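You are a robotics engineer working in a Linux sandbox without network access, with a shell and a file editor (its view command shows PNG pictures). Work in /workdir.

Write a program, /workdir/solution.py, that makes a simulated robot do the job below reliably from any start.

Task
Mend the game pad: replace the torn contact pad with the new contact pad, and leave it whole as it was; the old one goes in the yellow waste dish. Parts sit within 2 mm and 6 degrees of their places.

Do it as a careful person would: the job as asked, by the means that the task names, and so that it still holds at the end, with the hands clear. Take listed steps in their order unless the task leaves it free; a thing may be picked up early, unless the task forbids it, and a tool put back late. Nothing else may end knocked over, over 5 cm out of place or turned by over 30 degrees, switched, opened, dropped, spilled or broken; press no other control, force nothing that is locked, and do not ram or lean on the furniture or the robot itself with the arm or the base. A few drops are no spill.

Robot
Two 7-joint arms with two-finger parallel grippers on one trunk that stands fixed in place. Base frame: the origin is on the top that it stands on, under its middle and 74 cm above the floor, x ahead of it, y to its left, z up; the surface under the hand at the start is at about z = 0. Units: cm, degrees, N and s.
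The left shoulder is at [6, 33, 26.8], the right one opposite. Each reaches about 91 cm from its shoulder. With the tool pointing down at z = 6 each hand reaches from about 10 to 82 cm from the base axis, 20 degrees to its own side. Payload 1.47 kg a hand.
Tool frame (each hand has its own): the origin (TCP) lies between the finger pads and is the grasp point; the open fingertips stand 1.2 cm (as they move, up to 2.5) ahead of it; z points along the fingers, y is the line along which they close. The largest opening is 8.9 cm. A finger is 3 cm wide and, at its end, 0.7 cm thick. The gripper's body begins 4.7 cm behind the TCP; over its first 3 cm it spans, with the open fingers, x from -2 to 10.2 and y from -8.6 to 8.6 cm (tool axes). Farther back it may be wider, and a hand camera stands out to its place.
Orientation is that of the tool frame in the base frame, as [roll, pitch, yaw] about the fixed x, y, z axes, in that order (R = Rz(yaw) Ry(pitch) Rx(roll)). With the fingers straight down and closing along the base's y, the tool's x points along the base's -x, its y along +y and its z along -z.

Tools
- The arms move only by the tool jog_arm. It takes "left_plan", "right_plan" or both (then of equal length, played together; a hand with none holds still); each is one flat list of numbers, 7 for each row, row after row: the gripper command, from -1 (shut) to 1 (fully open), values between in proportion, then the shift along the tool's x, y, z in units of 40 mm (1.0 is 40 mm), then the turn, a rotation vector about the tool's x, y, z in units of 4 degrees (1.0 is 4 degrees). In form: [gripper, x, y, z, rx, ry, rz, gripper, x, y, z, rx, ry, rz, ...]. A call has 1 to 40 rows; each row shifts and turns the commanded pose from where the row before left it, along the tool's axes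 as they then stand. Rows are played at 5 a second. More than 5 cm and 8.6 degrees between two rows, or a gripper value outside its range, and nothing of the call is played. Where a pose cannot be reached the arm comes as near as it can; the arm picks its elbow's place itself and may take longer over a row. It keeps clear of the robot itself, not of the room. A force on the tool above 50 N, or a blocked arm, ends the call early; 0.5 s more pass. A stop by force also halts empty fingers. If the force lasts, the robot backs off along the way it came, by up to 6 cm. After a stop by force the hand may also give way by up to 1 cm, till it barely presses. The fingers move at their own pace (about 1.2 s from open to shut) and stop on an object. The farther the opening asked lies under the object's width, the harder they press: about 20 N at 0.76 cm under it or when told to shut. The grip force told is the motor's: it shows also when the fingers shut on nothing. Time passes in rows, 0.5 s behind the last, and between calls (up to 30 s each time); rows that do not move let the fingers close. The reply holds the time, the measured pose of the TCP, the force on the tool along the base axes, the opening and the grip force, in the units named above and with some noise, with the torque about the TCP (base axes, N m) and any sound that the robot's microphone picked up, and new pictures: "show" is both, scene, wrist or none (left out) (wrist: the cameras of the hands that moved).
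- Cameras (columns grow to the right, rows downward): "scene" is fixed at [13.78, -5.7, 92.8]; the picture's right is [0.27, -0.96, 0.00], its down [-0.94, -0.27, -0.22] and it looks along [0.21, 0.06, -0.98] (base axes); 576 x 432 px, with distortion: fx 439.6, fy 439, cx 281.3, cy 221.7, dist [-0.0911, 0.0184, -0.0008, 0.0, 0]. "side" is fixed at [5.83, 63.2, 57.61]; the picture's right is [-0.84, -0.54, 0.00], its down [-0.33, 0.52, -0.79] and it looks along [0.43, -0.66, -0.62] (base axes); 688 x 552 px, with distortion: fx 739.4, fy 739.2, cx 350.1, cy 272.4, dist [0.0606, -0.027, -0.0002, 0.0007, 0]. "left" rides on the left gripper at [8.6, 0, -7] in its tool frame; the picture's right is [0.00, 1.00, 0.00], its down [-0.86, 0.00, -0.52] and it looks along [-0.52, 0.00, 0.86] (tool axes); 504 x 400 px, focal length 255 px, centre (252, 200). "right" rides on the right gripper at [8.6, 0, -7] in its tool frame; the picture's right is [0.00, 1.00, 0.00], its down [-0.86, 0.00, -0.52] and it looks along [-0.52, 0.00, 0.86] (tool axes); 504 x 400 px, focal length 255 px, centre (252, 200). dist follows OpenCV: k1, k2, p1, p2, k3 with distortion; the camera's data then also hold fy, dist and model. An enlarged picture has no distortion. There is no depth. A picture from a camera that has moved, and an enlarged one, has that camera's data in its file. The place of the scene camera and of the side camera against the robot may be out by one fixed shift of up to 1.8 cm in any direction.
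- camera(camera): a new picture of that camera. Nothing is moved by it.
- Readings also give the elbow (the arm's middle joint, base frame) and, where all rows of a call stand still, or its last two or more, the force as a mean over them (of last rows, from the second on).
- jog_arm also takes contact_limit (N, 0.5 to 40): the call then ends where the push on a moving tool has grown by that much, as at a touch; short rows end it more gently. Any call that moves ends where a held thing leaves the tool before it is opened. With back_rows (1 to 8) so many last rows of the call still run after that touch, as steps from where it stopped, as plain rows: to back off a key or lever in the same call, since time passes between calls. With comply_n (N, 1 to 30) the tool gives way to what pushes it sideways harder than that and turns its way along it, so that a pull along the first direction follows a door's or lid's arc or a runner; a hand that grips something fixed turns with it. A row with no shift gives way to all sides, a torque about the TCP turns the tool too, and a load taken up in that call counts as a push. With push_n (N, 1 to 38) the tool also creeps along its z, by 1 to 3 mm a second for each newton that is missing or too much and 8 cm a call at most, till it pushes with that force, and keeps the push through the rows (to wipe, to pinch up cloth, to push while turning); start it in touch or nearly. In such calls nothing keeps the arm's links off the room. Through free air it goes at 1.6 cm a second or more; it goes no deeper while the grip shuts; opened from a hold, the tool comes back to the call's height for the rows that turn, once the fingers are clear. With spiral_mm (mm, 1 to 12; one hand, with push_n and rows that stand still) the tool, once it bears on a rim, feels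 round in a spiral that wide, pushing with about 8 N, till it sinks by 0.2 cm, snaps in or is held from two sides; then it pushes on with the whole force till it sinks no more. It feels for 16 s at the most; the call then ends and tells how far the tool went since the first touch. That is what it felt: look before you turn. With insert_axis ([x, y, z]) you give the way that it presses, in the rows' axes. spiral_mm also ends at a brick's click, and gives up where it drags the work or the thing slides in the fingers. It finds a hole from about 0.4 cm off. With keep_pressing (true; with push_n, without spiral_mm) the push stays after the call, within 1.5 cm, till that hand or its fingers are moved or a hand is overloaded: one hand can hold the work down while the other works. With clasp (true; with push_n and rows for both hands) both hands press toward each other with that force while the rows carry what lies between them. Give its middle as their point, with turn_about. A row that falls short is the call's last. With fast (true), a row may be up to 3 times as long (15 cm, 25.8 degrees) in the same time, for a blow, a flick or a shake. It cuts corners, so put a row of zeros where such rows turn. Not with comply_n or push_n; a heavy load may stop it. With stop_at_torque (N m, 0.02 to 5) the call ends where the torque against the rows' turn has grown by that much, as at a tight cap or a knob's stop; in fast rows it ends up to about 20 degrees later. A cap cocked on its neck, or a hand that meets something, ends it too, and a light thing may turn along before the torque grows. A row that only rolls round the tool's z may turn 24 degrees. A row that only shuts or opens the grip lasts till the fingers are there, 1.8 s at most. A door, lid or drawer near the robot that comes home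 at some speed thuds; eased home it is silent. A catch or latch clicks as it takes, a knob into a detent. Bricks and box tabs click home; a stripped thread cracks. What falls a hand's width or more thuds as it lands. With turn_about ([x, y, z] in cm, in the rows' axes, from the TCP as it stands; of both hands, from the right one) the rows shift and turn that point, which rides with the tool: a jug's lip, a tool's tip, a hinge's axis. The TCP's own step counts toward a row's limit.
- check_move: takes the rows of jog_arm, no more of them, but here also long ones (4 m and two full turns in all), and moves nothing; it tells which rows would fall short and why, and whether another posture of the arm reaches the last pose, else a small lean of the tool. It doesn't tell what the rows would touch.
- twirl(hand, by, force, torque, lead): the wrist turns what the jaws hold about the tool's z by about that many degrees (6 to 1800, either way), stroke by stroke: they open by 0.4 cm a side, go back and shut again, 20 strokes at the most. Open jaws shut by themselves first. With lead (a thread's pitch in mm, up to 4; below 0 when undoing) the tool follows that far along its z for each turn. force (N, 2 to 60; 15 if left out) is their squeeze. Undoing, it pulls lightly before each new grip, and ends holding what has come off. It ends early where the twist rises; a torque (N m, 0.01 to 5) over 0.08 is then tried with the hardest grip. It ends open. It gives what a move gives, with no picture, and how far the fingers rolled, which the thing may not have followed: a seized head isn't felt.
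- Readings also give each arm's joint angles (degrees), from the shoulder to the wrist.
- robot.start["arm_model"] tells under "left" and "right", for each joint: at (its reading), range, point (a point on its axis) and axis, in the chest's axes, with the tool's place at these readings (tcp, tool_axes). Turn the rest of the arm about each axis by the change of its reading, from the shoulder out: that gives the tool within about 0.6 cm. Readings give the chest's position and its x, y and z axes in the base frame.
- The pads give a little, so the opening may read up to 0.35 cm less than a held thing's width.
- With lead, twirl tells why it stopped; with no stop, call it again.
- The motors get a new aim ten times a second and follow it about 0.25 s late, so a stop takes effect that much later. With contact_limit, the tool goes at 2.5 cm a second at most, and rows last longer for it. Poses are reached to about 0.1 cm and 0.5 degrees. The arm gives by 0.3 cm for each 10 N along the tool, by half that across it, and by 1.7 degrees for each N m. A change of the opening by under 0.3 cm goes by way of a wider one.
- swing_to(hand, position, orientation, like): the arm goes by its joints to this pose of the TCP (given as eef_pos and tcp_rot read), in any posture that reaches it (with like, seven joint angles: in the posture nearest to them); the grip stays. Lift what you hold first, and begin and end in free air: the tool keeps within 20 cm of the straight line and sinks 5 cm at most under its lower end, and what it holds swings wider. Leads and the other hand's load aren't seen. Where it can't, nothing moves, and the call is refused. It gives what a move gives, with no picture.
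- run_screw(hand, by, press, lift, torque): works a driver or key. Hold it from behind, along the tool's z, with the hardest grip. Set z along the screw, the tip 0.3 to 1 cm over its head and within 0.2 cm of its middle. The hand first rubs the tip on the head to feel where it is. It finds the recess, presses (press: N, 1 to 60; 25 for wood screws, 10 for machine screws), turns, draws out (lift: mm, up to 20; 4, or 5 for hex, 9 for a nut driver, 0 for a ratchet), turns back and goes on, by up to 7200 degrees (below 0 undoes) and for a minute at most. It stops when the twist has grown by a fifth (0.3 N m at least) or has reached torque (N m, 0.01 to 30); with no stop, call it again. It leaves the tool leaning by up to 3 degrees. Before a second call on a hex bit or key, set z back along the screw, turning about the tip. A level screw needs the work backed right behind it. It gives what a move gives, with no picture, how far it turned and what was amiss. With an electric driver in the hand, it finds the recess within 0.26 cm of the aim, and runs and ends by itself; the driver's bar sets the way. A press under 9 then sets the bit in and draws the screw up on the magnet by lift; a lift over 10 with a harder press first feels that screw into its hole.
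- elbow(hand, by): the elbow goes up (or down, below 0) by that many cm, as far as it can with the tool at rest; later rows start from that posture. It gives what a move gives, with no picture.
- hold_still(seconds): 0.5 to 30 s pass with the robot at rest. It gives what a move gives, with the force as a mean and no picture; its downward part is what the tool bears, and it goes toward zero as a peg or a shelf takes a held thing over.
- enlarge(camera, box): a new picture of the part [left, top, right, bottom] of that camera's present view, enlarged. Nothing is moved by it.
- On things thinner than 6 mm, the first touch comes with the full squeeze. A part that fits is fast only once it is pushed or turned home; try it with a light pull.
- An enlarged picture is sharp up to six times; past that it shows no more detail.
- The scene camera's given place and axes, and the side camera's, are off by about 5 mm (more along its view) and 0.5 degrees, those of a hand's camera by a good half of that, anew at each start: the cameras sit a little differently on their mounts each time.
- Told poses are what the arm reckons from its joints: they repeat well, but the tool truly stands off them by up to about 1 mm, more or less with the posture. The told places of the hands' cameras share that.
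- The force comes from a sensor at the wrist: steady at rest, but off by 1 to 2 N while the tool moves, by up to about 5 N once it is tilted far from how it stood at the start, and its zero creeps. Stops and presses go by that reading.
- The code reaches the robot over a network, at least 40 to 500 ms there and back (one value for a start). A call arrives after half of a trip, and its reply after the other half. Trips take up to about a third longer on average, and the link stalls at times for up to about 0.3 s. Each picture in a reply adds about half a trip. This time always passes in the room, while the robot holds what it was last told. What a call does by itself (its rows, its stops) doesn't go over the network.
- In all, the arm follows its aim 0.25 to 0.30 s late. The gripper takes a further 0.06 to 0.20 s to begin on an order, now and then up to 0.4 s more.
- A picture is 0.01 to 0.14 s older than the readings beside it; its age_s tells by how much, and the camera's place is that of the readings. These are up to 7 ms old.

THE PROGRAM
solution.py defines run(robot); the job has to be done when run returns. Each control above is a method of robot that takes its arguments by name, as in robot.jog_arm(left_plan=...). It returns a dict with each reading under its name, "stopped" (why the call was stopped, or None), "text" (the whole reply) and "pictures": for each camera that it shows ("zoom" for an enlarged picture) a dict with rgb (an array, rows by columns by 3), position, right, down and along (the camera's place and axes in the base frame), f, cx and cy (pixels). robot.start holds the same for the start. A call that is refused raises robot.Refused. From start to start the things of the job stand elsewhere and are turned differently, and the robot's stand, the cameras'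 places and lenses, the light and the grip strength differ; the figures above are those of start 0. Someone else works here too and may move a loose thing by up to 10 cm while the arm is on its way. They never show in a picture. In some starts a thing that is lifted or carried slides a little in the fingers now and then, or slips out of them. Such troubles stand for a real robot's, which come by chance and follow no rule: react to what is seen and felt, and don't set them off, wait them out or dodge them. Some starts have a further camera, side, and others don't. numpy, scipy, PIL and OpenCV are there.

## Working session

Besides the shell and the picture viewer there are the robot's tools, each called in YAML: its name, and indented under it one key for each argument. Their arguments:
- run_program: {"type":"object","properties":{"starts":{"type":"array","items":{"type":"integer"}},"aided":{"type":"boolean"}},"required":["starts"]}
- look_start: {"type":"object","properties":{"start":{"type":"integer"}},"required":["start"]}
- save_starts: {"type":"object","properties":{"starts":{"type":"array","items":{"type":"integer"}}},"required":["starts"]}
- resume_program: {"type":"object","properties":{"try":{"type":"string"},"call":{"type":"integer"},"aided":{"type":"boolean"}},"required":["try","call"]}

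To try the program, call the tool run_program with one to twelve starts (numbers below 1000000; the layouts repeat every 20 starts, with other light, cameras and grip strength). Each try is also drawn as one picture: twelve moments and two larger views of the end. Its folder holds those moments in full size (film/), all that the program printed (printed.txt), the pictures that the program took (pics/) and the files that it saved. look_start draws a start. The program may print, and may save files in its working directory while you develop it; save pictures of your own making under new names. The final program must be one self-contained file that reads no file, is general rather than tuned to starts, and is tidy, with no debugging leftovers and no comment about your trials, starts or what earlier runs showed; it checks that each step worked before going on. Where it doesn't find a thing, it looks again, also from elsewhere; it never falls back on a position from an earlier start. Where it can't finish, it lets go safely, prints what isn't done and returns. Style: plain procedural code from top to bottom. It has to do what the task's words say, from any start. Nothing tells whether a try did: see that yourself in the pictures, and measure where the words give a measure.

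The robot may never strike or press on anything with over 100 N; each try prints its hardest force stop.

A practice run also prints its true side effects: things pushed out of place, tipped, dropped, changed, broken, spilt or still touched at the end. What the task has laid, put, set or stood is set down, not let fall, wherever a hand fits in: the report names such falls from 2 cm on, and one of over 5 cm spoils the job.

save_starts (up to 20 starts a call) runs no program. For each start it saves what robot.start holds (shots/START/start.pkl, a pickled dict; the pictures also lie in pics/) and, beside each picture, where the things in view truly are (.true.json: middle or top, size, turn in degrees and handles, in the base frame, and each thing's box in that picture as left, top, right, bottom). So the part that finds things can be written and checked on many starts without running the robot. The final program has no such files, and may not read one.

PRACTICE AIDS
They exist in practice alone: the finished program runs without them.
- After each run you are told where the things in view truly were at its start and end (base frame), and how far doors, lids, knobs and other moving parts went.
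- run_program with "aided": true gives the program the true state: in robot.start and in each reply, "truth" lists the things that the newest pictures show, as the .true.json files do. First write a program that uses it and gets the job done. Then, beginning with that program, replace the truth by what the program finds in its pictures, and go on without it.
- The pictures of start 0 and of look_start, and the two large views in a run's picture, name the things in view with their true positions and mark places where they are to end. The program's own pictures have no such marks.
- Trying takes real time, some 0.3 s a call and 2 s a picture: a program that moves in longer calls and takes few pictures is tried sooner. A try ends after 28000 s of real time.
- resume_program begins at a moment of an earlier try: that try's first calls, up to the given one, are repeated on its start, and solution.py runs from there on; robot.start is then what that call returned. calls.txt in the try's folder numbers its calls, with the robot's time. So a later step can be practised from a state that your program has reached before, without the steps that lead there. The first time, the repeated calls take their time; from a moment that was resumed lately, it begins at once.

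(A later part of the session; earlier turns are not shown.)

View /workdir/pics/m.png

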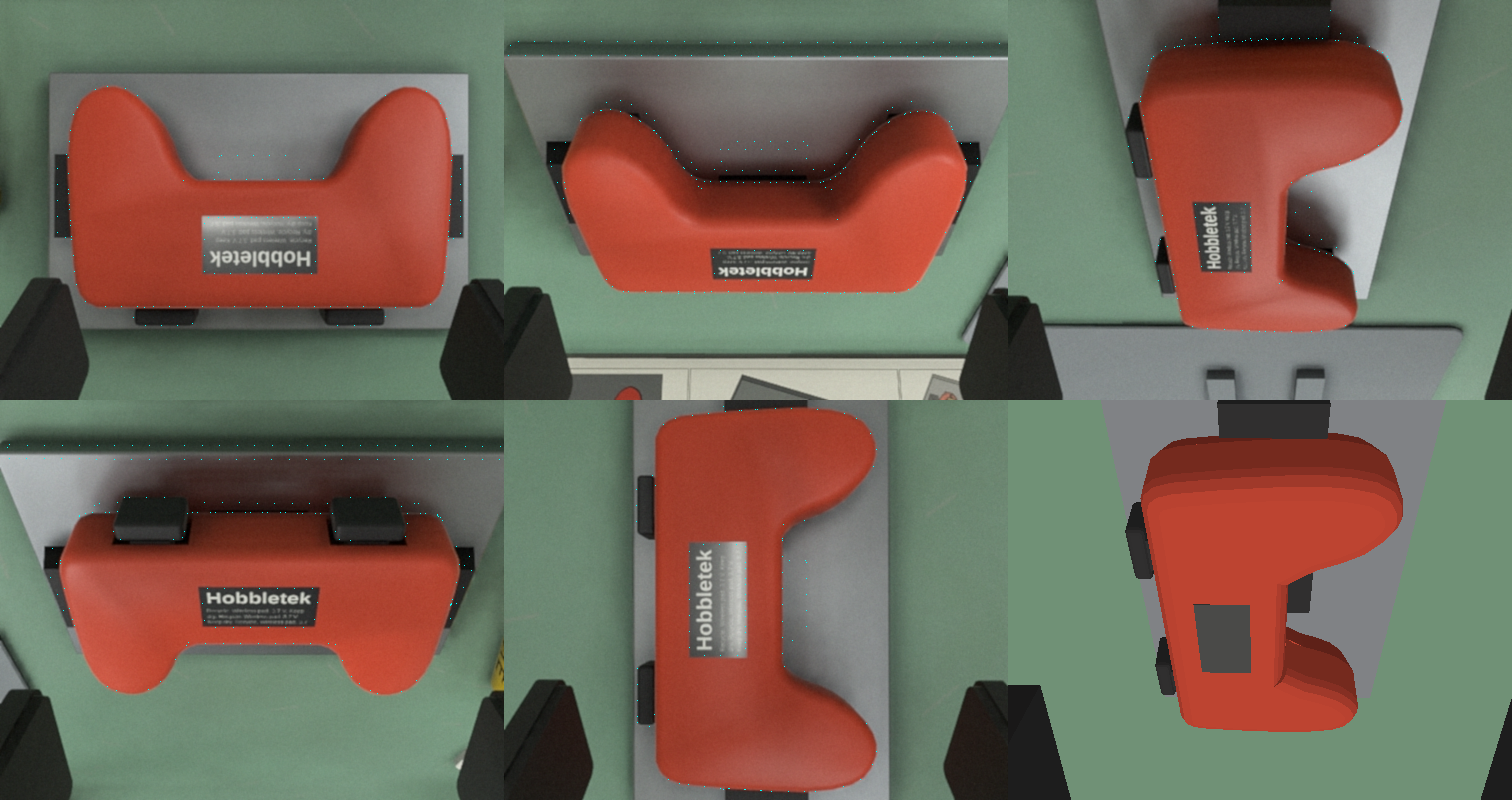

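```bash
cd /workdir; ls; ls src dev; wc -l src/*; cat src/a_head.py
```

```text
dev
pics
runs
shots
solution.py
src
start0
dev:
e1.py
e10.py
e11.py
e12.py
e13.py
e14.py
e15.py
e2.py
e3.py
e4.py
e5.py
e6.py
e7.py
e8.py
e9.py
kin.py
lib.py
mk.sh
mont.py
off.py
pp.py
vis.py

src:
a_head.py
b_models.py
c_see.py
  138 src/a_head.py
  115 src/b_models.py
  149 src/c_see.py
  402 total
"""Mend the game pad: take it apart, swap the torn contact pad for the new one, and put it together again.

The left arm does the work and its hand camera does the seeing. Every thing is described by a few
convex solids, whose edges are fitted to the pictures and which also tell where the fingers have room.
Lengths are in cm, angles in degrees, forces in N. Poses are 4 x 4 matrices in the base frame.
"""
from types import SimpleNamespace

import cv2
import numpy as np
from scipy.spatial import ConvexHull
from scipy.spatial.transform import Rotation


# ---------------------------------------------------------------------------------------------- poses

def place(x=0.0, y=0.0, z=0.0, yaw=0.0):
    return nudge([x, y, z, 0, 0, yaw])


def nudge(step):
    """The pose given by a shift and a rotation vector."""
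    pose = np.eye(4)
    pose[:3, :3] = Rotation.from_rotvec(step[3:6], degrees=True).as_matrix()
    pose[:3, 3] = step[:3]
    return pose


def difference(start, end):
    """The shift and rotation vector that lead from start to end, in the axes of start."""
    step = inverse(start) @ end
    return np.r_[step[:3, 3], Rotation.from_matrix(step[:3, :3]).as_rotvec(degrees=True)]


def inverse(pose):
    return np.linalg.inv(pose)


def moved(pose, points):
    return np.asarray(points, float) @ pose[:3, :3].T + pose[:3, 3]


def unit(vectors):
    return vectors / (np.linalg.norm(vectors, axis=-1, keepdims=True) + 1e-9)


def yaw_of(pose):
    return np.degrees(np.arctan2(-pose[0, 1], pose[1, 1]))


def tilt_of(pose):
    return np.degrees(np.arccos(np.clip(pose[2, 2], -1, 1)))


# --------------------------------------------------------------------------------------------- solids

def solid(points, colour):
    """The convex hull of the points, with its planes and with the two faces of each edge."""
    points = np.array(points, float)
    hull = ConvexHull(points)
    face = np.repeat(np.arange(len(hull.simplices)), 3)
    other = hull.neighbors.ravel()
    ends = hull.simplices[:, [[1, 2], [0, 2], [0, 1]]].reshape(-1, 2)
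    normals = hull.equations[:, :3]
    real = (face < other) & (np.sum(normals[face] * normals[other], 1) < 0.9999)
    corners = points[hull.vertices]
    centre = (corners.min(0) + corners.max(0)) / 2
    return SimpleNamespace(
        planes=np.unique(hull.equations.round(5), axis=0), corners=corners, centre=centre,
        radius=np.linalg.norm(corners - centre, axis=1).max(), edges=points[ends[real]],
        sides=np.stack([normals[face[real]], normals[other[real]]], 1), colour=np.array(colour, float))


def block(x, y, z, colour, corner=0.0, edge=0.0):
    """A box between the given limits; corner rounds it as seen from above, edge rounds its top and bottom."""
    low, high = np.sort([x, y, z]).T
    corner = max(corner, edge)
    core = (high - low) / 2 - [corner, corner, edge]
    arc = np.radians([0, 30, 60, 90])
    octant = [core + [(corner - edge + edge * np.cos(b)) * np.cos(a),
                      (corner - edge + edge * np.cos(b)) * np.sin(a), edge * np.sin(b)] for a in arc for b in arc]
    signs = np.array([[i, j, k] for i in (-1, 1) for j in (-1, 1) for k in (-1, 1)])
    return solid((signs[:, None] * octant).reshape(-1, 3) + (low + high) / 2, colour)


def post(x, y, rings, colour):
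    """A round solid through rings of (radius, height)."""
    angles = np.radians(np.arange(0, 360, 22.5))
    return solid([[x + r * np.cos(a), y + r * np.sin(a), z] for r, z in rings for a in angles], colour)


def wall(outline, thickness, z, colour):
    """Solids along the inside of a closed outline that runs counter-clockwise."""
    outer = np.array(outline, float)
    inner = inset(outer, thickness)
    return [solid([[*p, h] for p in (outer[i - 1], outer[i], inner[i - 1], inner[i]) for h in z], colour)
            for i in range(len(outer))]


def inset(outline, by):
    along = unit(np.roll(outline, -1, 0) - outline)
    normal = unit(along + np.roll(along, 1, 0)) @ [[0, 1], [-1, 0]]
    return outline + by * normal / np.sum(normal * (along @ [[0, 1], [-1, 0]]), 1, keepdims=True)


def cast(things, origin, rays):
    """Follows unit rays to the first of the (solids, pose) things: depth, its index, colour and normal."""
    depth, owner = np.full(len(rays), 1e3), np.full(len(rays), -1)
    colour, normal = np.zeros((len(rays), 3)), np.zeros((len(rays), 3))
    for index, (solids, pose) in enumerate(things):
        start, ways = moved(inverse(pose), origin), rays @ pose[:3, :3]
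        for piece in solids:
            offset = piece.centre - start
            near = np.flatnonzero(offset @ offset - (ways @ offset) ** 2 < piece.radius ** 2)
            if len(near) == 0:
                continue
            slope = ways[near] @ piece.planes[:, :3].T + 1e-12
            reach = -(piece.planes[:, :3] @ start + piece.planes[:, 3]) / slope
            entries = np.where(slope < 0, reach, -np.inf)
            entry = entries.max(1)
            hit = (entry > 0) & (entry < np.where(slope > 0, reach, np.inf).min(1)) & (entry < depth[near])
            near = near[hit]
            depth[near], owner[near], colour[near] = entry[hit], index, piece.colour
            normal[near] = piece.planes[entries[hit].argmax(1), :3] @ pose[:3, :3].T
    return depth, owner, colour, normal


def clearance(things, points):
    """How far each point is outside the nearest of the things; below zero where it is inside one."""
    room = np.full(len(points), 1.0)
    for solids, pose in things:
        local = moved(inverse(pose), points)
        low, high = local.min(0) - 1, local.max(0) + 1
        for piece in solids:
            if (piece.corners.max(0) > low).all() and (piece.corners.min(0) < high).all():
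                room = np.minimum(room, (local @ piece.planes[:, :3].T + piece.planes[:, 3]).max(1))
    return room
```

```bash
cd /workdir; cat src/b_models.py; cat src/c_see.py; cat dev/vis.py; cat /tmp/t1.py
```

```text
# --------------------------------------------------------------------------------------------- shapes
# Each part has its origin on its underside, with x away from the robot and y along the game pad.

RED, BLACK, WHITE, CREAM = (190, 68, 50), (48, 47, 47), (200, 200, 195), (190, 187, 168)
GREEN, GREY, YELLOW, METAL = (112, 145, 118), (128, 130, 134), (190, 150, 35), (185, 185, 180)

HALF_RIM = np.array([(-2.5, 2.41), (-2.64, 2.8), (-3.0, 3.15), (-3.54, 3.43), (-4.4, 3.78), (-5.17, 4.2),
                     (-5.74, 4.76), (-6.09, 5.31), (-6.19, 5.8), (-6.09, 6.29), (-5.74, 6.88), (-5.1, 7.25),
                     (-4.3, 7.42), (-3.4, 7.5), (-2.0, 7.48), (-0.19, 7.36), (1.35, 7.2), (1.97, 7.03),
                     (2.35, 6.71), (2.5, 6.26)])
RIM = np.r_[HALF_RIM[::-1], HALF_RIM * [1, -1]]
SIGNS = (-1, 1)


def shell(levels):
    """The game pad's outline, set in by the given amounts at the given heights, as a body and two grips."""
    rings = [np.c_[inset(RIM, by), np.full(len(RIM), z)] for by, z in levels]
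    groups = ([*range(6), 19, 20, *range(34, 40)], range(4, 17), range(23, 36), [4, 16, 17, 18], [35, 23, 22, 21])
    return [solid(np.concatenate([ring[list(group)] for ring in rings]), RED) for group in groups]


def pad_shape(colour):
    dots = [post(x, y, [(0.235, 0.5), (0.235, 0.61)], BLACK) for x, y in ((0.8, 0), (-0.8, 0), (0, 0.8), (0, -0.8))]
    return [block((-1.4, 1.4), (-1.4, 1.4), (0, 0.6), colour, 0.6, 0.08)] + dots


def rear_shape():
    return shell([(0, 0), (0, 1.3), (0.08, 1.65), (0.3, 1.95), (0.7, 2.1)]) + [
        block((-1.05, 1.05), (-2.1, 2.1), (2.0, 2.11), (75, 75, 72))]


def cell_shape():
    return [block((-1.4, 1.4), (-1.29, 1.29), (0.01, 0.79), METAL, edge=0.15)] + [
        block((1.32 * s, 1.6 * s), (-1.3, 1.3), (0, 0.8), YELLOW, edge=0.12) for s in SIGNS]


def key_shape():
    return [block((0.47, 1.17), (-1.2, 1.2), (0, 1.8), BLACK, edge=0.2),
            block((0.12, 0.5), (-0.7, 0.7), (0.45, 1.75), BLACK),
            block((-0.23, 0.12), (-0.7, 0.7), (0, 1.75), BLACK),
            block((-1.13, -0.2), (-0.7, 0.7), (1.38, 1.6), (80, 80, 84))]


def motor_shape():
    return [block((-0.9, 1.0), (-0.8, 0.8), (0, 1.2), METAL, edge=0.25),
            block((-1.0, -0.82), (-0.8, 0.8), (0, 1.2), YELLOW, edge=0.08),
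            block((0.35, 0.95), (-0.5, 0.5), (1.1, 1.4), BLACK),
            block((0.35, 2.7), (-0.5, 0.5), (1.38, 1.52), (175, 105, 50))]


def frame_shape():
    solids = [block((-1.8, 1.8), (-5.4, 5.4), (0.34, 0.5), CREAM)]
    for s in SIGNS:
        solids += [block((1.66 * s, 1.8 * s), (-0.5, 0.5), (0.4, 0.68), CREAM),
                   post(0, 1.5 * s, [(0.26, 0), (0.26, 0.505)], (60, 65, 55))]
        solids += [block((1.4 * t, 1.7 * t), (5.0 * s, 5.3 * s), (0, 0.4), CREAM) for t in SIGNS]
    return solids


def board_shape():
    return [block((-1.8, 1.8), (-5.5, 5.5), (0, 0.16), (55, 100, 58)),
            block((1.1, 1.8), (-0.45, 0.45), (0.1, 0.4), METAL),
            block((-1.25, -0.75), (-4.0, -2.8), (0.1, 0.4), WHITE),
            block((-0.85, 0.05), (2.75, 3.65), (0.1, 0.3), BLACK)]


def jig_shape():
    """The jig with the front shell and the arrow key rubber in it; its origin is on the table, under the cell."""
    solids = [block((-7.7, 4.0), (-9.5, 9.5), (0, 1.0), GREY)] + shell([(0.4, 1.0), (0.3, 1.8), (0, 2.2)])
    solids += wall(RIM, 0.18, (2.2, 2.6), RED)
    solids += [block((-1.4, 1.4), (-5.8, -3.0), (2.2, 2.8), (60, 110, 165), 0.6),
               block((-3.7, -2.5), (-1.8, 1.8), (1.0, 1.5), BLACK)]
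    for s in SIGNS:
        solids += [block((-3.65, -0.05), (7.5 * s, 8.7 * s), (1.0, 2.2), BLACK),
                   post(0, 1.5 * s, [(0.36, 2.2), (0.36, 2.9)], RED),
                   post(0, 1.5 * s, [(0.19, 2.9), (0.19, 3.7), (0.07, 4.1)], RED)]
        solids += [post(x, y * s, [(0.17, 2.2), (0.17, 2.75), (0.07, 3.1)], RED)
                   for x, y in ((2.05, 1.85), (-2.15, 6.9), (-5.7, 5.6))]
    return solids


def mat_shape():
    return [block((-15, 15), (-9.5, 9.5), (0, 0.4), GREY, 0.8)] + [
        block((x - 0.75, x + 0.75), (-4, 4), (0.3, 1.2), GREY) for x in (0.7, -5.5)]


def dish_shape():
    arc = np.radians([0, 30, 60, 90])
    edge = [[4.5 * sx + np.cos(a + turn), 3.5 * sy + np.sin(a + turn)] for a in arc[None]
            for turn, (sx, sy) in zip(np.radians([0, 90, 180, 270]), ((1, 1), (-1, 1), (-1, -1), (1, -1)))]
    edge = np.concatenate([np.transpose(corner) for corner in edge])
    return wall(edge, 0.5, (0, 2.4), YELLOW) + [block((-5, 5), (-4, 4), (0, 0.4), YELLOW, 0.5)]


def tip(opening):
    """How far the fingertips stand ahead of the TCP."""
    return np.sqrt(5.5 ** 2 - (0.8935 - opening / 2) ** 2) - 3.004


def finger_shape(opening, extra):
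    """Both fingers and their links in the tool frame, grown by extra."""
    end, inner = tip(opening), opening / 2
    solids = []
    for s in SIGNS:
        solids += [block((-1.62 - extra, 1.62 + extra), (s * (inner - extra), s * (inner + 0.72 + extra)),
                         (end - 4.2, end + extra), BLACK),
                   block((-0.8 - extra, 0.8 + extra), (s * inner, s * (inner + 1.45 + extra)),
                         (end - 4.2, end - 0.85 + extra), BLACK),
                   solid([(x * (1.9 + extra), s * y, z) for x in SIGNS for y, z in (
                       (inner + 0.5, end - 3.0), (inner + 2.3, end - 3.0), (1.0, -4.7), (inner + 4.2, -4.7))], BLACK)]
    return solids


state = SimpleNamespace(lens=np.eye(4))

# --------------------------------------------------------------------------------------------- seeing

def camera_of(view):
    return view.camera @ state.lens


def pixels(view, points):
    local = moved(inverse(camera_of(view)), points)
    return view.centre + view.f * local[:, :2] / np.maximum(local[:, 2:], 0.1)


def rays_through(view, spots):
    return unit(np.c_[(spots - view.centre) / view.f, np.ones(len(spots))] @ camera_of(view)[:3, :3].T)


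def sample(image, spots):
    spots = np.asarray(spots, np.float32)
    return cv2.remap(image, spots[..., 0], spots[..., 1], cv2.INTER_LINEAR, borderMode=cv2.BORDER_REPLICATE)


def in_picture(view, spots, margin=4):
    return ((spots > margin) & (spots < np.array(view.image.shape[1::-1]) - margin)).all(-1)


def tone(colour):
    """Colours on a scale on which a change of the light is a shift."""
    return np.log(np.asarray(colour, np.float32) + 20)


def render(view, spots, things):
    """What the things would look like at these pixels; the fingers count as one more thing behind the last."""
    depth, owner, colour, normal = cast(things + [(view.fingers, view.tool)], camera_of(view)[:3, 3],
                                        rays_through(view, spots))
    return depth, owner, tone(colour * (0.62 + 0.38 * normal[:, 2:])), normal


def outline(view, solids, pose, others):
    """Points on the edges that the view should show, their direction across and the change of tone across."""
    eye = camera_of(view)[:3, 3]
    edges = np.concatenate([piece.edges for piece in solids])
    sides = np.concatenate([piece.sides for piece in solids])
    facing = np.einsum('esk,ek->es', sides, moved(inverse(pose), eye) - edges[:, 0]) > 0
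    sharp = np.sum(sides[:, 0] * sides[:, 1], 1) < 0.6
    edges = edges[(facing[:, 0] != facing[:, 1]) | (facing.all(1) & sharp)]
    flat = pixels(view, moved(pose, edges.reshape(-1, 3))).reshape(-1, 2, 2)
    length = np.minimum(np.linalg.norm(flat[:, 1] - flat[:, 0], axis=1), 2000)
    total = np.cumsum(length)
    stations = np.arange(1.0, total[-1], max(3.0, total[-1] / 900))
    which = np.searchsorted(total, stations)
    share = (total[which] - stations) / length[which]
    points = edges[which, 1] + share[:, None] * (edges[which, 0] - edges[which, 1])
    across = unit(flat[which, 1] - flat[which, 0]) @ [[0, 1], [-1, 0]]
    spots = pixels(view, moved(pose, points))
    inside = in_picture(view, spots)
    points, across, spots = points[inside], across[inside], spots[inside]
    distance = np.linalg.norm(moved(pose, points) - eye, axis=1)
    things = [(solids, pose)] + others
    depth, owner, shade, _ = render(view, np.r_[spots - across, spots + across], things)
    depth, owner, shade = depth.reshape(2, -1), owner.reshape(2, -1), shade.reshape(2, -1, 3)
    change = shade[1] - shade[0]
    shown = ((owner == 0) & (np.abs(depth - distance) < 0.3)).any(0) & (depth > distance - 0.3).all(0)
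    shown &= (owner < len(things)).all(0) & (np.linalg.norm(change, axis=1) > 0.2)
    return points[shown], across[shown], change[shown]


def edge_evidence(view, solids, pose, others, reach):
    """For each outline point, how much the picture looks like that edge at 41 steps across it, and by how
    many of these steps it goes across when the thing or the camera is nudged."""
    points, across, change = outline(view, solids, pose, others)
    if len(points) < 3:
        return np.zeros((0, 41)), np.zeros((0, 12)), np.zeros(0)
    world = moved(pose, points)
    spots = pixels(view, world)
    camera = camera_of(view)
    scale = view.f / np.median(moved(inverse(camera), world)[:, 2])
    step = max(reach * scale / 20, 0.25)
    blur = max(0.9, 0.7 * step)
    image = cv2.GaussianBlur(view.image, (0, 0), blur)
    line = spots[:, None] + across[:, None] * (np.arange(-20, 21) * step)[:, None]
    jump = sample(image, line + 1.6 * blur * across[:, None]) - sample(image, line - 1.6 * blur * across[:, None])
    along = np.maximum(np.einsum('nsk,nk->ns', jump, unit(change)), 0)
    along *= (along / (np.linalg.norm(jump, axis=2) + 1e-6)) ** 2
    slopes = []
    for axis in np.eye(6) * 0.01:
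        slopes.append((pixels(view, moved(pose @ nudge(axis), points)),
                       pixels(view, moved(camera @ nudge(-axis) @ inverse(camera), world))))
    slopes = np.einsum('awnk,nk->nwa', np.array(slopes) - spots, across).reshape(-1, 12) / 0.01 / step
    return along, slopes, np.full(len(points), step / scale)


def best_step(evidence, slopes, spread, offset):
    """Searches the nudge that lays most outline points on edges, by narrowing random trials."""
    random = np.random.default_rng(0)
    rows = np.arange(len(evidence))
    free = np.flatnonzero(spread)
    worth = np.pad(evidence / (evidence + 0.25), ((0, 0), (1, 1)))
    mean, shape = np.zeros(len(free)), np.diag(np.minimum(spread[free], 9 / np.abs(slopes[:, free]).max(0)) ** 2)
    best = mean
    for blur in (2.0, 1.2, 0.8, 0.5, 0.5):
        smooth = cv2.GaussianBlur(worth, (9, 1), blur)
        trials = np.r_[[best], random.multivariate_normal(mean, shape, 1200)]
        cells = np.clip(np.rint(trials @ slopes[:, free].T) + 21, 0, 42).astype(int)
        score = smooth[rows, cells].mean(1) - 0.006 * np.sum(((trials + offset[free]) / spread[free]) ** 2, 1)
        top = trials[np.argsort(-score)[:40]]
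        best, mean = top[0], top.mean(0)
        shape = 1.3 * np.cov(top.T).reshape(len(free), -1) + 0.01 * shape
    step = np.zeros(12)
    step[free] = best
    return step


def polished(evidence, slopes, size, spread, offset, step):
    """Refines a nudge by robust least squares on the nearest edges; also gives the share of points that fit."""
    left, middle, right = evidence[:, :-2], evidence[:, 1:-1], evidence[:, 2:]
    peak = (middle > left) & (middle >= right) & (middle > np.maximum(0.05, 0.2 * evidence.max(1, keepdims=True)))
    places = np.arange(-19, 20) + 0.5 * (right - left) / np.maximum(2 * middle - left - right, 1e-6)
    places = np.where(peak, places, 1e3)
    rows, free = np.arange(len(evidence)), np.flatnonzero(spread)
    width = np.maximum(0.06 / size, 3.0)
    for _ in range(8):
        gaps = places - (slopes @ step)[:, None]
        nearest = np.abs(gaps).argmin(1)
        gap, strength = gaps[rows, nearest], middle[rows, nearest]
        weight = np.maximum(1 - (gap / width) ** 2, 0) ** 2 * strength / (strength + 0.15) * (size / 0.07) ** 2
        system = slopes[:, free].T * weight
        step[free] += np.linalg.solve(system @ slopes[:, free] + np.diag(spread[free] ** -2.0),
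                                      system @ gap - (step + offset)[free] / spread[free] ** 2)
    return step, np.mean(np.abs(gap) < 0.7 * width)


def fit(views, solids, guess, others, spread, lens_spread=(0,) * 6):
    """Fits a thing to the views. The spreads tell how far off the guess (in its own axes) and the camera may be.
    Gives the pose and the share of its outline that the pictures confirm."""
    spread = np.array([*spread, *lens_spread], float)
    pose, lens, share = guess, state.lens, 0.0
    size = max(piece.radius + np.linalg.norm(piece.centre) for piece in solids)
    reach = min(2.5 * max(spread[:3].max(), np.radians(spread[3:6].max()) * size, spread[6:9].max()), 1.2)
    for reach in (reach, max(reach / 2, 0.2), max(reach / 4, 0.15), 0.15):
        found = [edge_evidence(view, solids, pose, others, reach) for view in views]
        evidence, slopes, step_size = (np.concatenate(column) for column in zip(*found))
        if len(evidence) < 20:
            return pose, 0.0
        offset = np.r_[difference(guess, pose), difference(lens, state.lens)]
        step = best_step(evidence, slopes, spread, offset) if reach > 0.15 else np.zeros(12)
        step, share = polished(evidence, slopes, step_size, spread, offset, step)
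        pose, state.lens = pose @ nudge(step[:6]), state.lens @ nudge(step[6:])
    return pose, share

import pickle, json, glob, sys, time
for _f in ('a_head','b_models','c_see'): exec(open('/workdir/src/%s.py'%_f).read())
def loadview(f):
    p=pickle.load(open(f if f.endswith('.pkl') else f+'.pkl','rb')); r=p['reading']
    cam=np.eye(4); cam[:3,:3]=Rotation.from_matrix(np.stack([p['right'],p['down'],p['along']],1)).as_matrix(); cam[:3,3]=p['position']
    tool=np.eye(4); tool[:3,:3]=Rotation.from_euler('xyz',r['left_tcp_rot'],degrees=True).as_matrix(); tool[:3,3]=r['left_eef_pos']
    return SimpleNamespace(rgb=p['rgb'],image=tone(p['rgb']),camera=cam,f=p['f'],centre=np.array([p['cx'],p['cy']])-.5,tool=tool,fingers=finger_shape(r['left_opening'],.1),opening=r['left_opening'],name=f)
TABLE=([block((-20,100),(-70,90),(-1,0),GREEN)],np.eye(4))
def draw(view,solids,pose,others,k=1,im=None,col=(0,255,255)):
    if im is None: im=cv2.resize(view.rgb,None,fx=k,fy=k,interpolation=cv2.INTER_CUBIC)
    pts,_,_=outline(view,solids,pose,others)
    for u,v in (pixels(view,moved(pose,pts))+.5)*k-.5: cv2.circle(im,(int(round(u)),int(round(v))),0 if k<2 else 1,col,-1)
    return im
def sheet(ims,cols,f='/workdir/pics/m.png',w=None):
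    if w: ims=[cv2.resize(i,(w,int(i.shape[0]*w/i.shape[1])),interpolation=cv2.INTER_AREA) for i in ims]
    h=max(i.shape[0] for i in ims); W=max(i.shape[1] for i in ims)
    ims=[np.pad(i,((0,h-i.shape[0]),(0,W-i.shape[1]),(0,0))) for i in ims]
    while len(ims)%cols: ims.append(ims[0]*0)
    cv2.imwrite(f,np.vstack([np.hstack(ims[k:k+cols]) for k in range(0,len(ims),cols)])[:,:,::-1])
def show(p): return np.round(difference(np.eye(4),p),3)
def shifted(solids,pose): return [solid(moved(pose,s.corners),s.colour) for s in solids]
def synth(view,things):
    h,w=view.image.shape[:2]; s=np.stack(np.meshgrid(np.arange(w),np.arange(h)),-1).reshape(-1,2).astype(float)
    return np.clip(np.exp(render(view,s,things)[2])-20,0,255).astype(np.uint8).reshape(h,w,3)
exec(open('/workdir/dev/vis.py').read())
R='/workdir/runs/016_start3/'
V=[loadview(R+'closed_%d'%i) for i in range(5)]
closed=jig_shape()+shifted(rear_shape(),place(0,0,2.6))+shifted(key_shape(),place(2.1,3.8,2.2))+shifted(key_shape(),place(2.1,-3.8,2.2))
t=time.time()
p,s=fit(V,closed,place(37,11),[TABLE],(.3,.3,0,0,0,1),(.3,.3,.3,.4,.4,.4)); print(show(p),s,show(state.lens),time.time()-t)
p,s=fit(V,closed,p,[TABLE],(.1,.1,0,0,0,1),(.1,.1,.1,.4,.4,.4)); print(show(p),s,show(state.lens),time.time()-t)
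sheet([draw(v,closed,p,[TABLE]) for v in V]+[synth(V[2],[(closed,p),TABLE])],3)
```

```bash
cd /workdir; cat dev/lib.py; cat dev/e12.py; cat dev/off.py; cat dev/mk.sh
```

```text
import numpy as np, cv2, pickle
from scipy.spatial.transform import Rotation as Rot

class S: pass
G = S()
def init(robot):
    G.robot = robot; G.last = robot.start; G.n = 0
    G.cmd = {h: pose(h) for h in ('left','right')}
    G.grip = {h: min(1,G.last[h+'_opening']/8.88*2-1) for h in ('left','right')}
def pose(h, r=None):
    r = r or G.last
    return np.array(r[h+'_eef_pos'], float), Rot.from_euler('xyz', r[h+'_tcp_rot'], degrees=True).as_matrix()
def down(yaw=0, pitch=0, roll=0):
    # fingers down, closing along base y when yaw = 0; pitch>0: fingers point forward (toward -tool x)
    return Rot.from_euler('z', yaw, degrees=True).as_matrix() @ Rot.from_euler('y', -pitch, degrees=True).as_matrix() @ Rot.from_euler('x', roll, degrees=True).as_matrix() @ np.diag([-1.,1,-1])
def gval(w): return float(np.clip(w/8.88*2-1,-1,1))
def rows_to(p0,R0,p1,R1,g,step=3.5,turn=7.5,n=None):
    rv = Rot.from_matrix(R0.T@R1).as_rotvec()
    n = n or int(max(1,np.ceil(np.linalg.norm(p1-p0)/step),np.ceil(np.degrees(np.linalg.norm(rv))/turn)))
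    out=[]; R=R0
    for i in range(n):
        d = R.T@((p1-p0)/n)
        out.append([g]+list(d/4)+list(np.degrees(rv)/n/4))
        R = R@Rot.from_rotvec(rv/n).as_matrix()
    return out
def brief(h):
    r=G.last
    snd=[l for l in r['text'].split('\n') if 'sound' in l.lower() or 'heard' in l.lower()]
    return f"t={r['time_s']} p={r[h+'_eef_pos']} r={r[h+'_tcp_rot']} F={r[h+'_ft_force']} o={r[h+'_opening']} g={r[h+'_grasp_force']} {(r['stopped'] or '')[:70]} {snd or ''}"
def jog(h, rows, quiet=False, **kw):
    for i in range(0,len(rows),40):
        G.last = G.robot.jog_arm(**{h+'_plan':[float(x) for r in rows[i:i+40] for x in r]}, **kw)
        if not quiet: print(brief(h))
        if G.last['stopped']: break
    return G.last
def move(h,p=None,R=None,w=None,step=3.5,turn=7.5,hold=0,**kw):
    p0,R0=G.cmd[h]
    p = p0 if p is None else np.array(p,float); R = R0 if R is None else R
    if w is not None: G.grip[h]=gval(w)
    rows=rows_to(p0,R0,p,R,G.grip[h],step,turn)+[[G.grip[h],0,0,0,0,0,0]]*hold
    r=jog(h,rows,**kw)
    G.cmd[h]=(p,R) if not r['stopped'] and 'push_n' not in kw and 'comply_n' not in kw else pose(h)
    return r
def rel(h,d,**kw): return move(h,G.cmd[h][0]+np.array(d,float),**kw)
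def grip(h,w,n=1,**kw):
    G.grip[h]=gval(w)
    return jog(h,[[G.grip[h],0,0,0,0,0,0]]*n,**kw)
def keep(name,pic,r=None):
    cv2.imwrite(name+'.png',pic['rgb'][:,:,::-1])
    d=dict(pic); 
    d['reading']={k:v for k,v in (r or G.last).items() if k not in('pictures','arm_model')}
    pickle.dump(d,open(name+'.pkl','wb'))
def shot(cam,name):
    r=G.robot.camera(camera=cam); keep(name,r['pictures'][cam]); G.truth=r.get('truth'); return r['pictures'][cam]
def zoom(cam,box,name):
    r=G.robot.enlarge(camera=cam,box=[int(b) for b in box]); keep(name,r['pictures']['zoom']); G.truth=r.get('truth'); return r['pictures']['zoom']
def proj(pic,P):
    d=np.atleast_2d(P)-pic['position']
    x=d@pic['right']/(d@pic['along']); y=d@pic['down']/(d@pic['along'])
    if 'dist' in pic:
        k1,k2,p1,p2,k3=pic['dist']; r2=x*x+y*y; s=1+k1*r2+k2*r2**2+k3*r2**3
        x,y=x*s+2*p1*x*y+p2*(r2+2*x*x), y*s+p1*(r2+2*y*y)+2*p2*x*y
    return np.stack([pic['cx']+pic['f']*x,pic['cy']+pic.get('fy',pic['f'])*y],-1)
def handcam(h):
    p,R=pose(h)
    return dict(position=p+R@[8.6,0,-7],right=R@[0,1,0],down=R@[-.856,0,-.517],along=R@[-.517,0,.856],f=255.3,cx=252,cy=200)
def zoom_at(cam,P,size,name):
    c=handcam(cam) if cam in('left','right') else G.robot.start['pictures'].get(cam) or G.fixed[cam]
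    u,v=proj(c,np.array(P,float))[0]
    s=size/2*c['f']/((np.array(P)-c['position'])@c['along'])
    W,H={'left':(504,400),'right':(504,400),'scene':(576,432),'side':(688,552)}[cam]
    return zoom(cam,[max(0,u-s),max(0,v-s*.8),min(W,u+s),min(H,v+s*.8)],name)
def truth(t=None):
    for x in t or G.truth or G.last.get('truth') or []:
        print('   ',{k:v for k,v in x.items() if k!='box'})
def tip(w): return 1.2+np.sqrt(5.5**2-(3.5465-(8.88-w)/2)**2)-4.204
def rpy(R): return [float(x) for x in Rot.from_matrix(R).as_euler('xyz',degrees=True)]
def swing(h,p,R,like):
    G.last=G.robot.swing_to(hand=h,position=[float(x) for x in p],orientation=rpy(R),like=like)
    G.cmd[h]=pose(h); print(brief(h),G.last[h+'_joint angles'],G.last[h+'_elbow'])
def look(P,yaw,dist=18,pitch=0,**kw):
    R=down(yaw,pitch)
    p=np.array(P)-dist*(R@[-.517,0,.856])-R@[8.6,0,-7]
    return move('left',p,R,**kw)
def goto(p=None,R=None,w=None,fine=True,step=3.5,turn=7.5,**kw):
    h='left'
    p=G.cmd[h][0] if p is None else np.array(p,float); R=G.cmd[h][1] if R is None else R
    if w is not None: G.grip[h]=gval(w)
    for i in range(2):
        p0,R0=pose(h)
        e=np.linalg.norm(p-p0); a=np.degrees(np.linalg.norm(Rot.from_matrix(R0.T@R).as_rotvec()))
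        if i and (not fine or (e<.09 and a<.5)): break
        r=jog(h,rows_to(p0,R0,p,R,G.grip[h],step,turn),**kw)
        if r['stopped']:
            G.cmd[h]=pose(h); return r
    G.cmd[h]=(p,R)
    return r
def tr(name):
    for x in G.truth or []:
        if name in x['name']: print('   ',x['name'],x['centre'],x['yaw'],x['tilt'],x['foot_top_z'])
def find(name):
    return [x for x in (G.truth or []) if name in x['name'] and 'centre' in x]
def home():
    swing('right',[46.29,-35.11,47.13],Rot.from_euler('xyz',[180,0,160],degrees=True).as_matrix(),[-3,-8,0,85,0,103,-163])
    swing('left',[38.57,14.2,30.07],down(90),[30,-20,0,125,0,75,-60])
# aided full sequence, statistics of slides
PARTS=dict(
 rear=((0.05,0),3.2,90,5.0,6.5,2.6,'rear',.9,(-6.3,2.6,-7.6,7.6)),
 cell=((0,0),3.75,90,3.2,4.0,3.6,'cell',.8,(-1.6,1.6,-1.3,1.3)),
 keyL=((4.0,3.8),2.7,0,2.4,3.1,2.2,'key',.8,(-3.1,-.7,-1.2,1.2)),
 keyR=((4.0,-3.8),2.7,0,2.4,3.1,2.2,'key',.8,(-3.1,-.7,-1.2,1.2)),
 motL=((-4.1,5.3),2.7,0,1.6,2.4,2.2,'motor',.8,(-1,2.8,-.8,.8)),
 motR=((-4.1,-5.3),2.7,0,1.6,2.4,2.2,'motor',.8,(-1,2.8,-.8,.8)),
 frame=((0,0),3.15,90,3.6,4.3,3.06,'frame',.8,(-1.8,1.8,-5.4,5.4)),
 board=((0,0),2.68,90,3.6,4.3,2.9,'board',.8,(-1.8,1.8,-5.5,5.5)),
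)
def plan(O,new,dish):
    U,V=np.meshgrid(np.arange(-25,20,.25),np.arange(-25,45,.25),indexing='ij')
    def rect(a,b,c,d): return (U>=a)&(U<=b)&(V>=c)&(V<=d)
    lev=np.where(rect(-14.8,15.2,14,33),.4,0.)
    block=rect(-7.7,4,-9.5,9.5)|(U>16.5)|rect(-6.1,-4.5,19.5,27.5)|rect(-1,2.8,18,29)
    block|=np.hypot(U+O[0]-new[0],V+O[1]-new[1])<4.5
    block|=np.hypot(U+O[0]-dish[0],V+O[1]-dish[1])<7.5
    block|=np.hypot(U+O[0],V+O[1])<16
    out={'board':(.9,23.5,1.2)}
    for n in ('rear','frame','cell','keyL','keyR','motL','motR'):
        d,tz,yaw,w,wo,zb,tn,sq,(a,b,c,e)=PARTS[n]
        hu,hv=(1.7,wo/2+1.5) if yaw==0 else (wo/2+1.5,1.7)
        best=None
        cand=[(u,v) for u in np.arange(-20,15,.5) for v in np.arange(-20,40,.5)]
        cand.sort(key=lambda c:np.hypot(c[0]-d[0],c[1]-d[1])+(0 if 14<c[1]<33 else 12))
        for u,v in cand:
            if np.hypot(u+O[0]-6,v+O[1]-33)<23.5: continue
            m=rect(u+a-.7,u+b+.7,v+c-.7,v+e+.7); f=rect(u-hu-.3,u+hu+.3,v-hv-.3,v+hv+.3)
            if block[m|f].any() or np.ptp(lev[m])>0 or lev[f].max()>lev[m].max(): continue
            out[n]=(u,v,float(lev[m][0])); block|=rect(u+a,u+b,v+c,v+e)|rect(u-hu,u+hu,v-hv,v+hv); break
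    return out
def P(t): print('  ',t,brief('left').replace('the force on the tool changed by as muc',''))
def up(z): goto([*pose('left')[0][:2],z],fine=False,quiet=True,step=1.5)
def near(tn,p,name=None,box=(106,150,398,382)):
    if name: zoom('left',box,name+'%d'%G.n); G.n+=1
    else: G.truth=G.robot.camera(camera='left')['truth']
    c=find(tn)
    return min(c,key=lambda x:np.linalg.norm(np.array(x['centre'][:2])-p[:2])) if c else None
def offs(x):
    if x is None: return None
    p,R=pose('left'); return np.round(np.r_[R.T@(np.array(x['centre'])-p),(x['yaw']-np.degrees(np.arctan2(R[1,0],R[0,0]))+45)%90-45,x['tilt']],2)
def pick(n,tn,p,yaw,w,wo,sq):
    goto([p[0],p[1],p[2]+4.5],down(yaw),w=wo,fine=False,quiet=True)
    x=near(tn,np.array(p),n+'_a',(106,60,398,292)); print('   sees',x and (x['centre'],x['yaw'],x['tilt']))
    goto([p[0],p[1],p[2]+1.6],step=1.5,quiet=True)
    rel('left',[0,0,-1.6],step=.3,contact_limit=4,quiet=True)
    grip('left',w-sq,n=1,quiet=True); P('grip dz=%.2f'%(pose('left')[0][2]-p[2]))
    if abs(G.last['left_opening']-w)>.2: print('MISSED',n); raise StopIteration
    G.o0=offs(near(tn,np.array(p),n+'_g')); G.t0=G.last['time_s']
    up(max(p[2]+2.4,G.clear))
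    if G.last['stopped']: P('up')
def put(n,p,yaw,w,wo,tn,seat):
    goto([p[0],p[1],pose('left')[0][2]],down(yaw),fine=False,quiet=True)
    if G.last['stopped']: P('over')
    goto([p[0],p[1],p[2]+1.5],step=1,quiet=True)
    if G.last['stopped']: P('low')
    x=near(tn,pose('left')[0],n+'_h'); o=offs(x)
    d=None if o is None else np.round(o-G.o0,2)
    print('   CARRY',n,d,'t=%.1f'%(G.last['time_s']-G.t0),'SLIDE' if d is None or np.abs(d[:3]).max()>.16 or np.abs(d[3:]).max()>3 else '')
    if abs(G.last['left_opening']-w)>.2:
        print('LOST',n,G.last['left_opening']); up(14); print(near(tn,pose('left')[0],n+'_lost',(0,0,504,400))); raise StopIteration
    rel('left',[0,0,-1.8],contact_limit=3,step=.15,quiet=True); P('touch dz=%.2f'%(pose('left')[0][2]-p[2]))
    if seat and 'snap' not in G.last['text']:
        rel('left',[0,0,-.6],contact_limit=seat,step=.1,quiet=True); P('push dz=%.2f'%(pose('left')[0][2]-p[2]))
    grip('left',wo,n=1,quiet=True)
    rel('left',[0,0,4.5],step=1,quiet=True)
    x=near(tn,np.array(p),n+'_e',(106,60,398,292)); print('   left at',x and (x['centre'],x['yaw'],x['tilt']))
def run(robot):
    try: job(robot)
    except StopIteration: pass
def job(robot):
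    init(robot); home()
    G.truth=robot.camera(camera='left')['truth']+robot.start['truth']
    goto([30,5,38],down(90,-31),fine=False,quiet=True); T=G.truth; shot('left','survey'); G.truth=G.truth+T
    new=find('new contact')[0]; dish=find('waste dish')[0]; O=np.round(np.array(find('rear shell')[0]['centre'][:2])+[1.8,0])
    PARK=plan(O,new['centre'],dish['centre']); print(O,PARK)
    for yaw in (0,180,90):
        look([O[0]-1.8,O[1],2.5],yaw,21,0,quiet=True); zoom('left',[76,60,428,340],'cal%d'%yaw)
    for n,(d,tz,yaw,w,wo,zb,tn,sq,_) in PARTS.items():
        print('==',n)
        z=tz+tip(w); G.clear=z-zb+4.5
        pick(n,tn,[*(O+d),z],yaw,w,wo,sq)
        k=PARK[n]
        put(n,[*(O+k[:2]),z-zb+k[2]],yaw,w,wo,tn,0); up(9.5)
    print('== torn'); G.clear=7.3
    pick('torn','torn',[*(O+[-.03,4.4]),2.45+tip(2.8)],90,2.8,3.15,.8)
    dish=near('waste dish',O) or dish
    put('torn',[*dish['centre'][:2],.6+tip(2.8)],dish['yaw']%180,2.8,3.5,'torn',0); up(9)
    print('== new')
    goto([*new['centre'][:2],9],down(90),quiet=True,fine=False); new=near('new contact',O) or new
    pick('new','new contact',[*new['centre'][:2],.1+tip(2.8)],(new['yaw']-45)%90+45,2.8,3.6,.8)
    put('new',[*(O+[0,4.4]),2.45+tip(2.8)],90,2.8,3.15,'new',6)
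    for n,(d,tz,yaw,w,wo,zb,tn,sq,_) in list(PARTS.items())[::-1]:
        print('==',n)
        z=tz+tip(w); k=PARK[n]; G.clear=z-zb+4.6
        up(9.5); goto([*(O+k[:2]),9.5],down(yaw),quiet=True,fine=False)
        pick(n,tn,[*(O+k[:2]),z-zb+k[2]],yaw,w,wo,sq)
        put(n,[*(O+d),z],yaw,w,wo,tn,8)
    up(15); print('DONE')
import numpy as np, cv2, pickle, json, glob
def load(f): return pickle.load(open(f,'rb'))
def ray(pic,uv):
    uv=np.atleast_2d(np.array(uv,float))
    K=np.array([[pic['f'],0,pic['cx']],[0,pic.get('fy',pic['f']),pic['cy']],[0,0,1]])
    n=cv2.undistortPoints(uv[:,None],K,np.array(pic.get('dist',np.zeros(5)),float))[:,0]
    return n[:,:1]*pic['right']+n[:,1:]*pic['down']+pic['along']
def onz(pic,uv,z=0):
    d=ray(pic,uv); return pic['position']+d*((z-pic['position'][2])/d[:,2])[:,None]
def proj(pic,P):
    d=np.array(P,float)-pic['position']
    x=d@pic['right']/(d@pic['along']); y=d@pic['down']/(d@pic['along'])
    if 'dist' in pic:
        k1,k2,p1,p2,k3=pic['dist']; r2=x*x+y*y; s=1+k1*r2+k2*r2**2+k3*r2**3
        x,y=x*s+2*p1*x*y+p2*(r2+2*x*x), y*s+p1*(r2+2*y*y)+2*p2*x*y
    return np.stack([pic['cx']+pic['f']*x,pic['cy']+pic.get('fy',pic['f'])*y],-1)
def ortho(pic,x0,x1,y0,y1,z,res):
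    # picture: up = +x, left = +y
    xs=np.arange(x1,x0,-1/res); ys=np.arange(y1,y0,-1/res)
    X,Y=np.meshgrid(xs,ys,indexing='ij')
    uv=proj(pic,np.stack([X,Y,np.full_like(X,z)],-1)).astype(np.float32)
    return cv2.remap(pic['rgb'],uv[...,0],uv[...,1],cv2.INTER_CUBIC)
def grid(im,x0,x1,y0,y1,res,step=1):
    im=im.copy()
    for x in np.arange(np.ceil(x0/step)*step,x1,step):
        r=int(round((x1-x)*res)); cv2.line(im,(0,r),(10,r),(0,255,255),1); cv2.putText(im,f'{x:g}',(12,r+4),0,.4,(0,255,255),1)
        for y in np.arange(np.ceil(y0/step)*step,y1,step):
            c=int(round((y1-y)*res)); cv2.circle(im,(c,r),1,(0,255,255),-1)
    for y in np.arange(np.ceil(y0/step)*step,y1,step):
        c=int(round((y1-y)*res)); cv2.line(im,(c,0),(c,10),(0,255,255),1); cv2.putText(im,f'{y:g}',(c-8,22),0,.4,(0,255,255),1)
    return im
def save(f,rgb): cv2.imwrite(f,np.ascontiguousarray(rgb[:,:,::-1]))
#!/bin/bash
cd /workdir; cat dev/lib.py "$@" > solution.py
```

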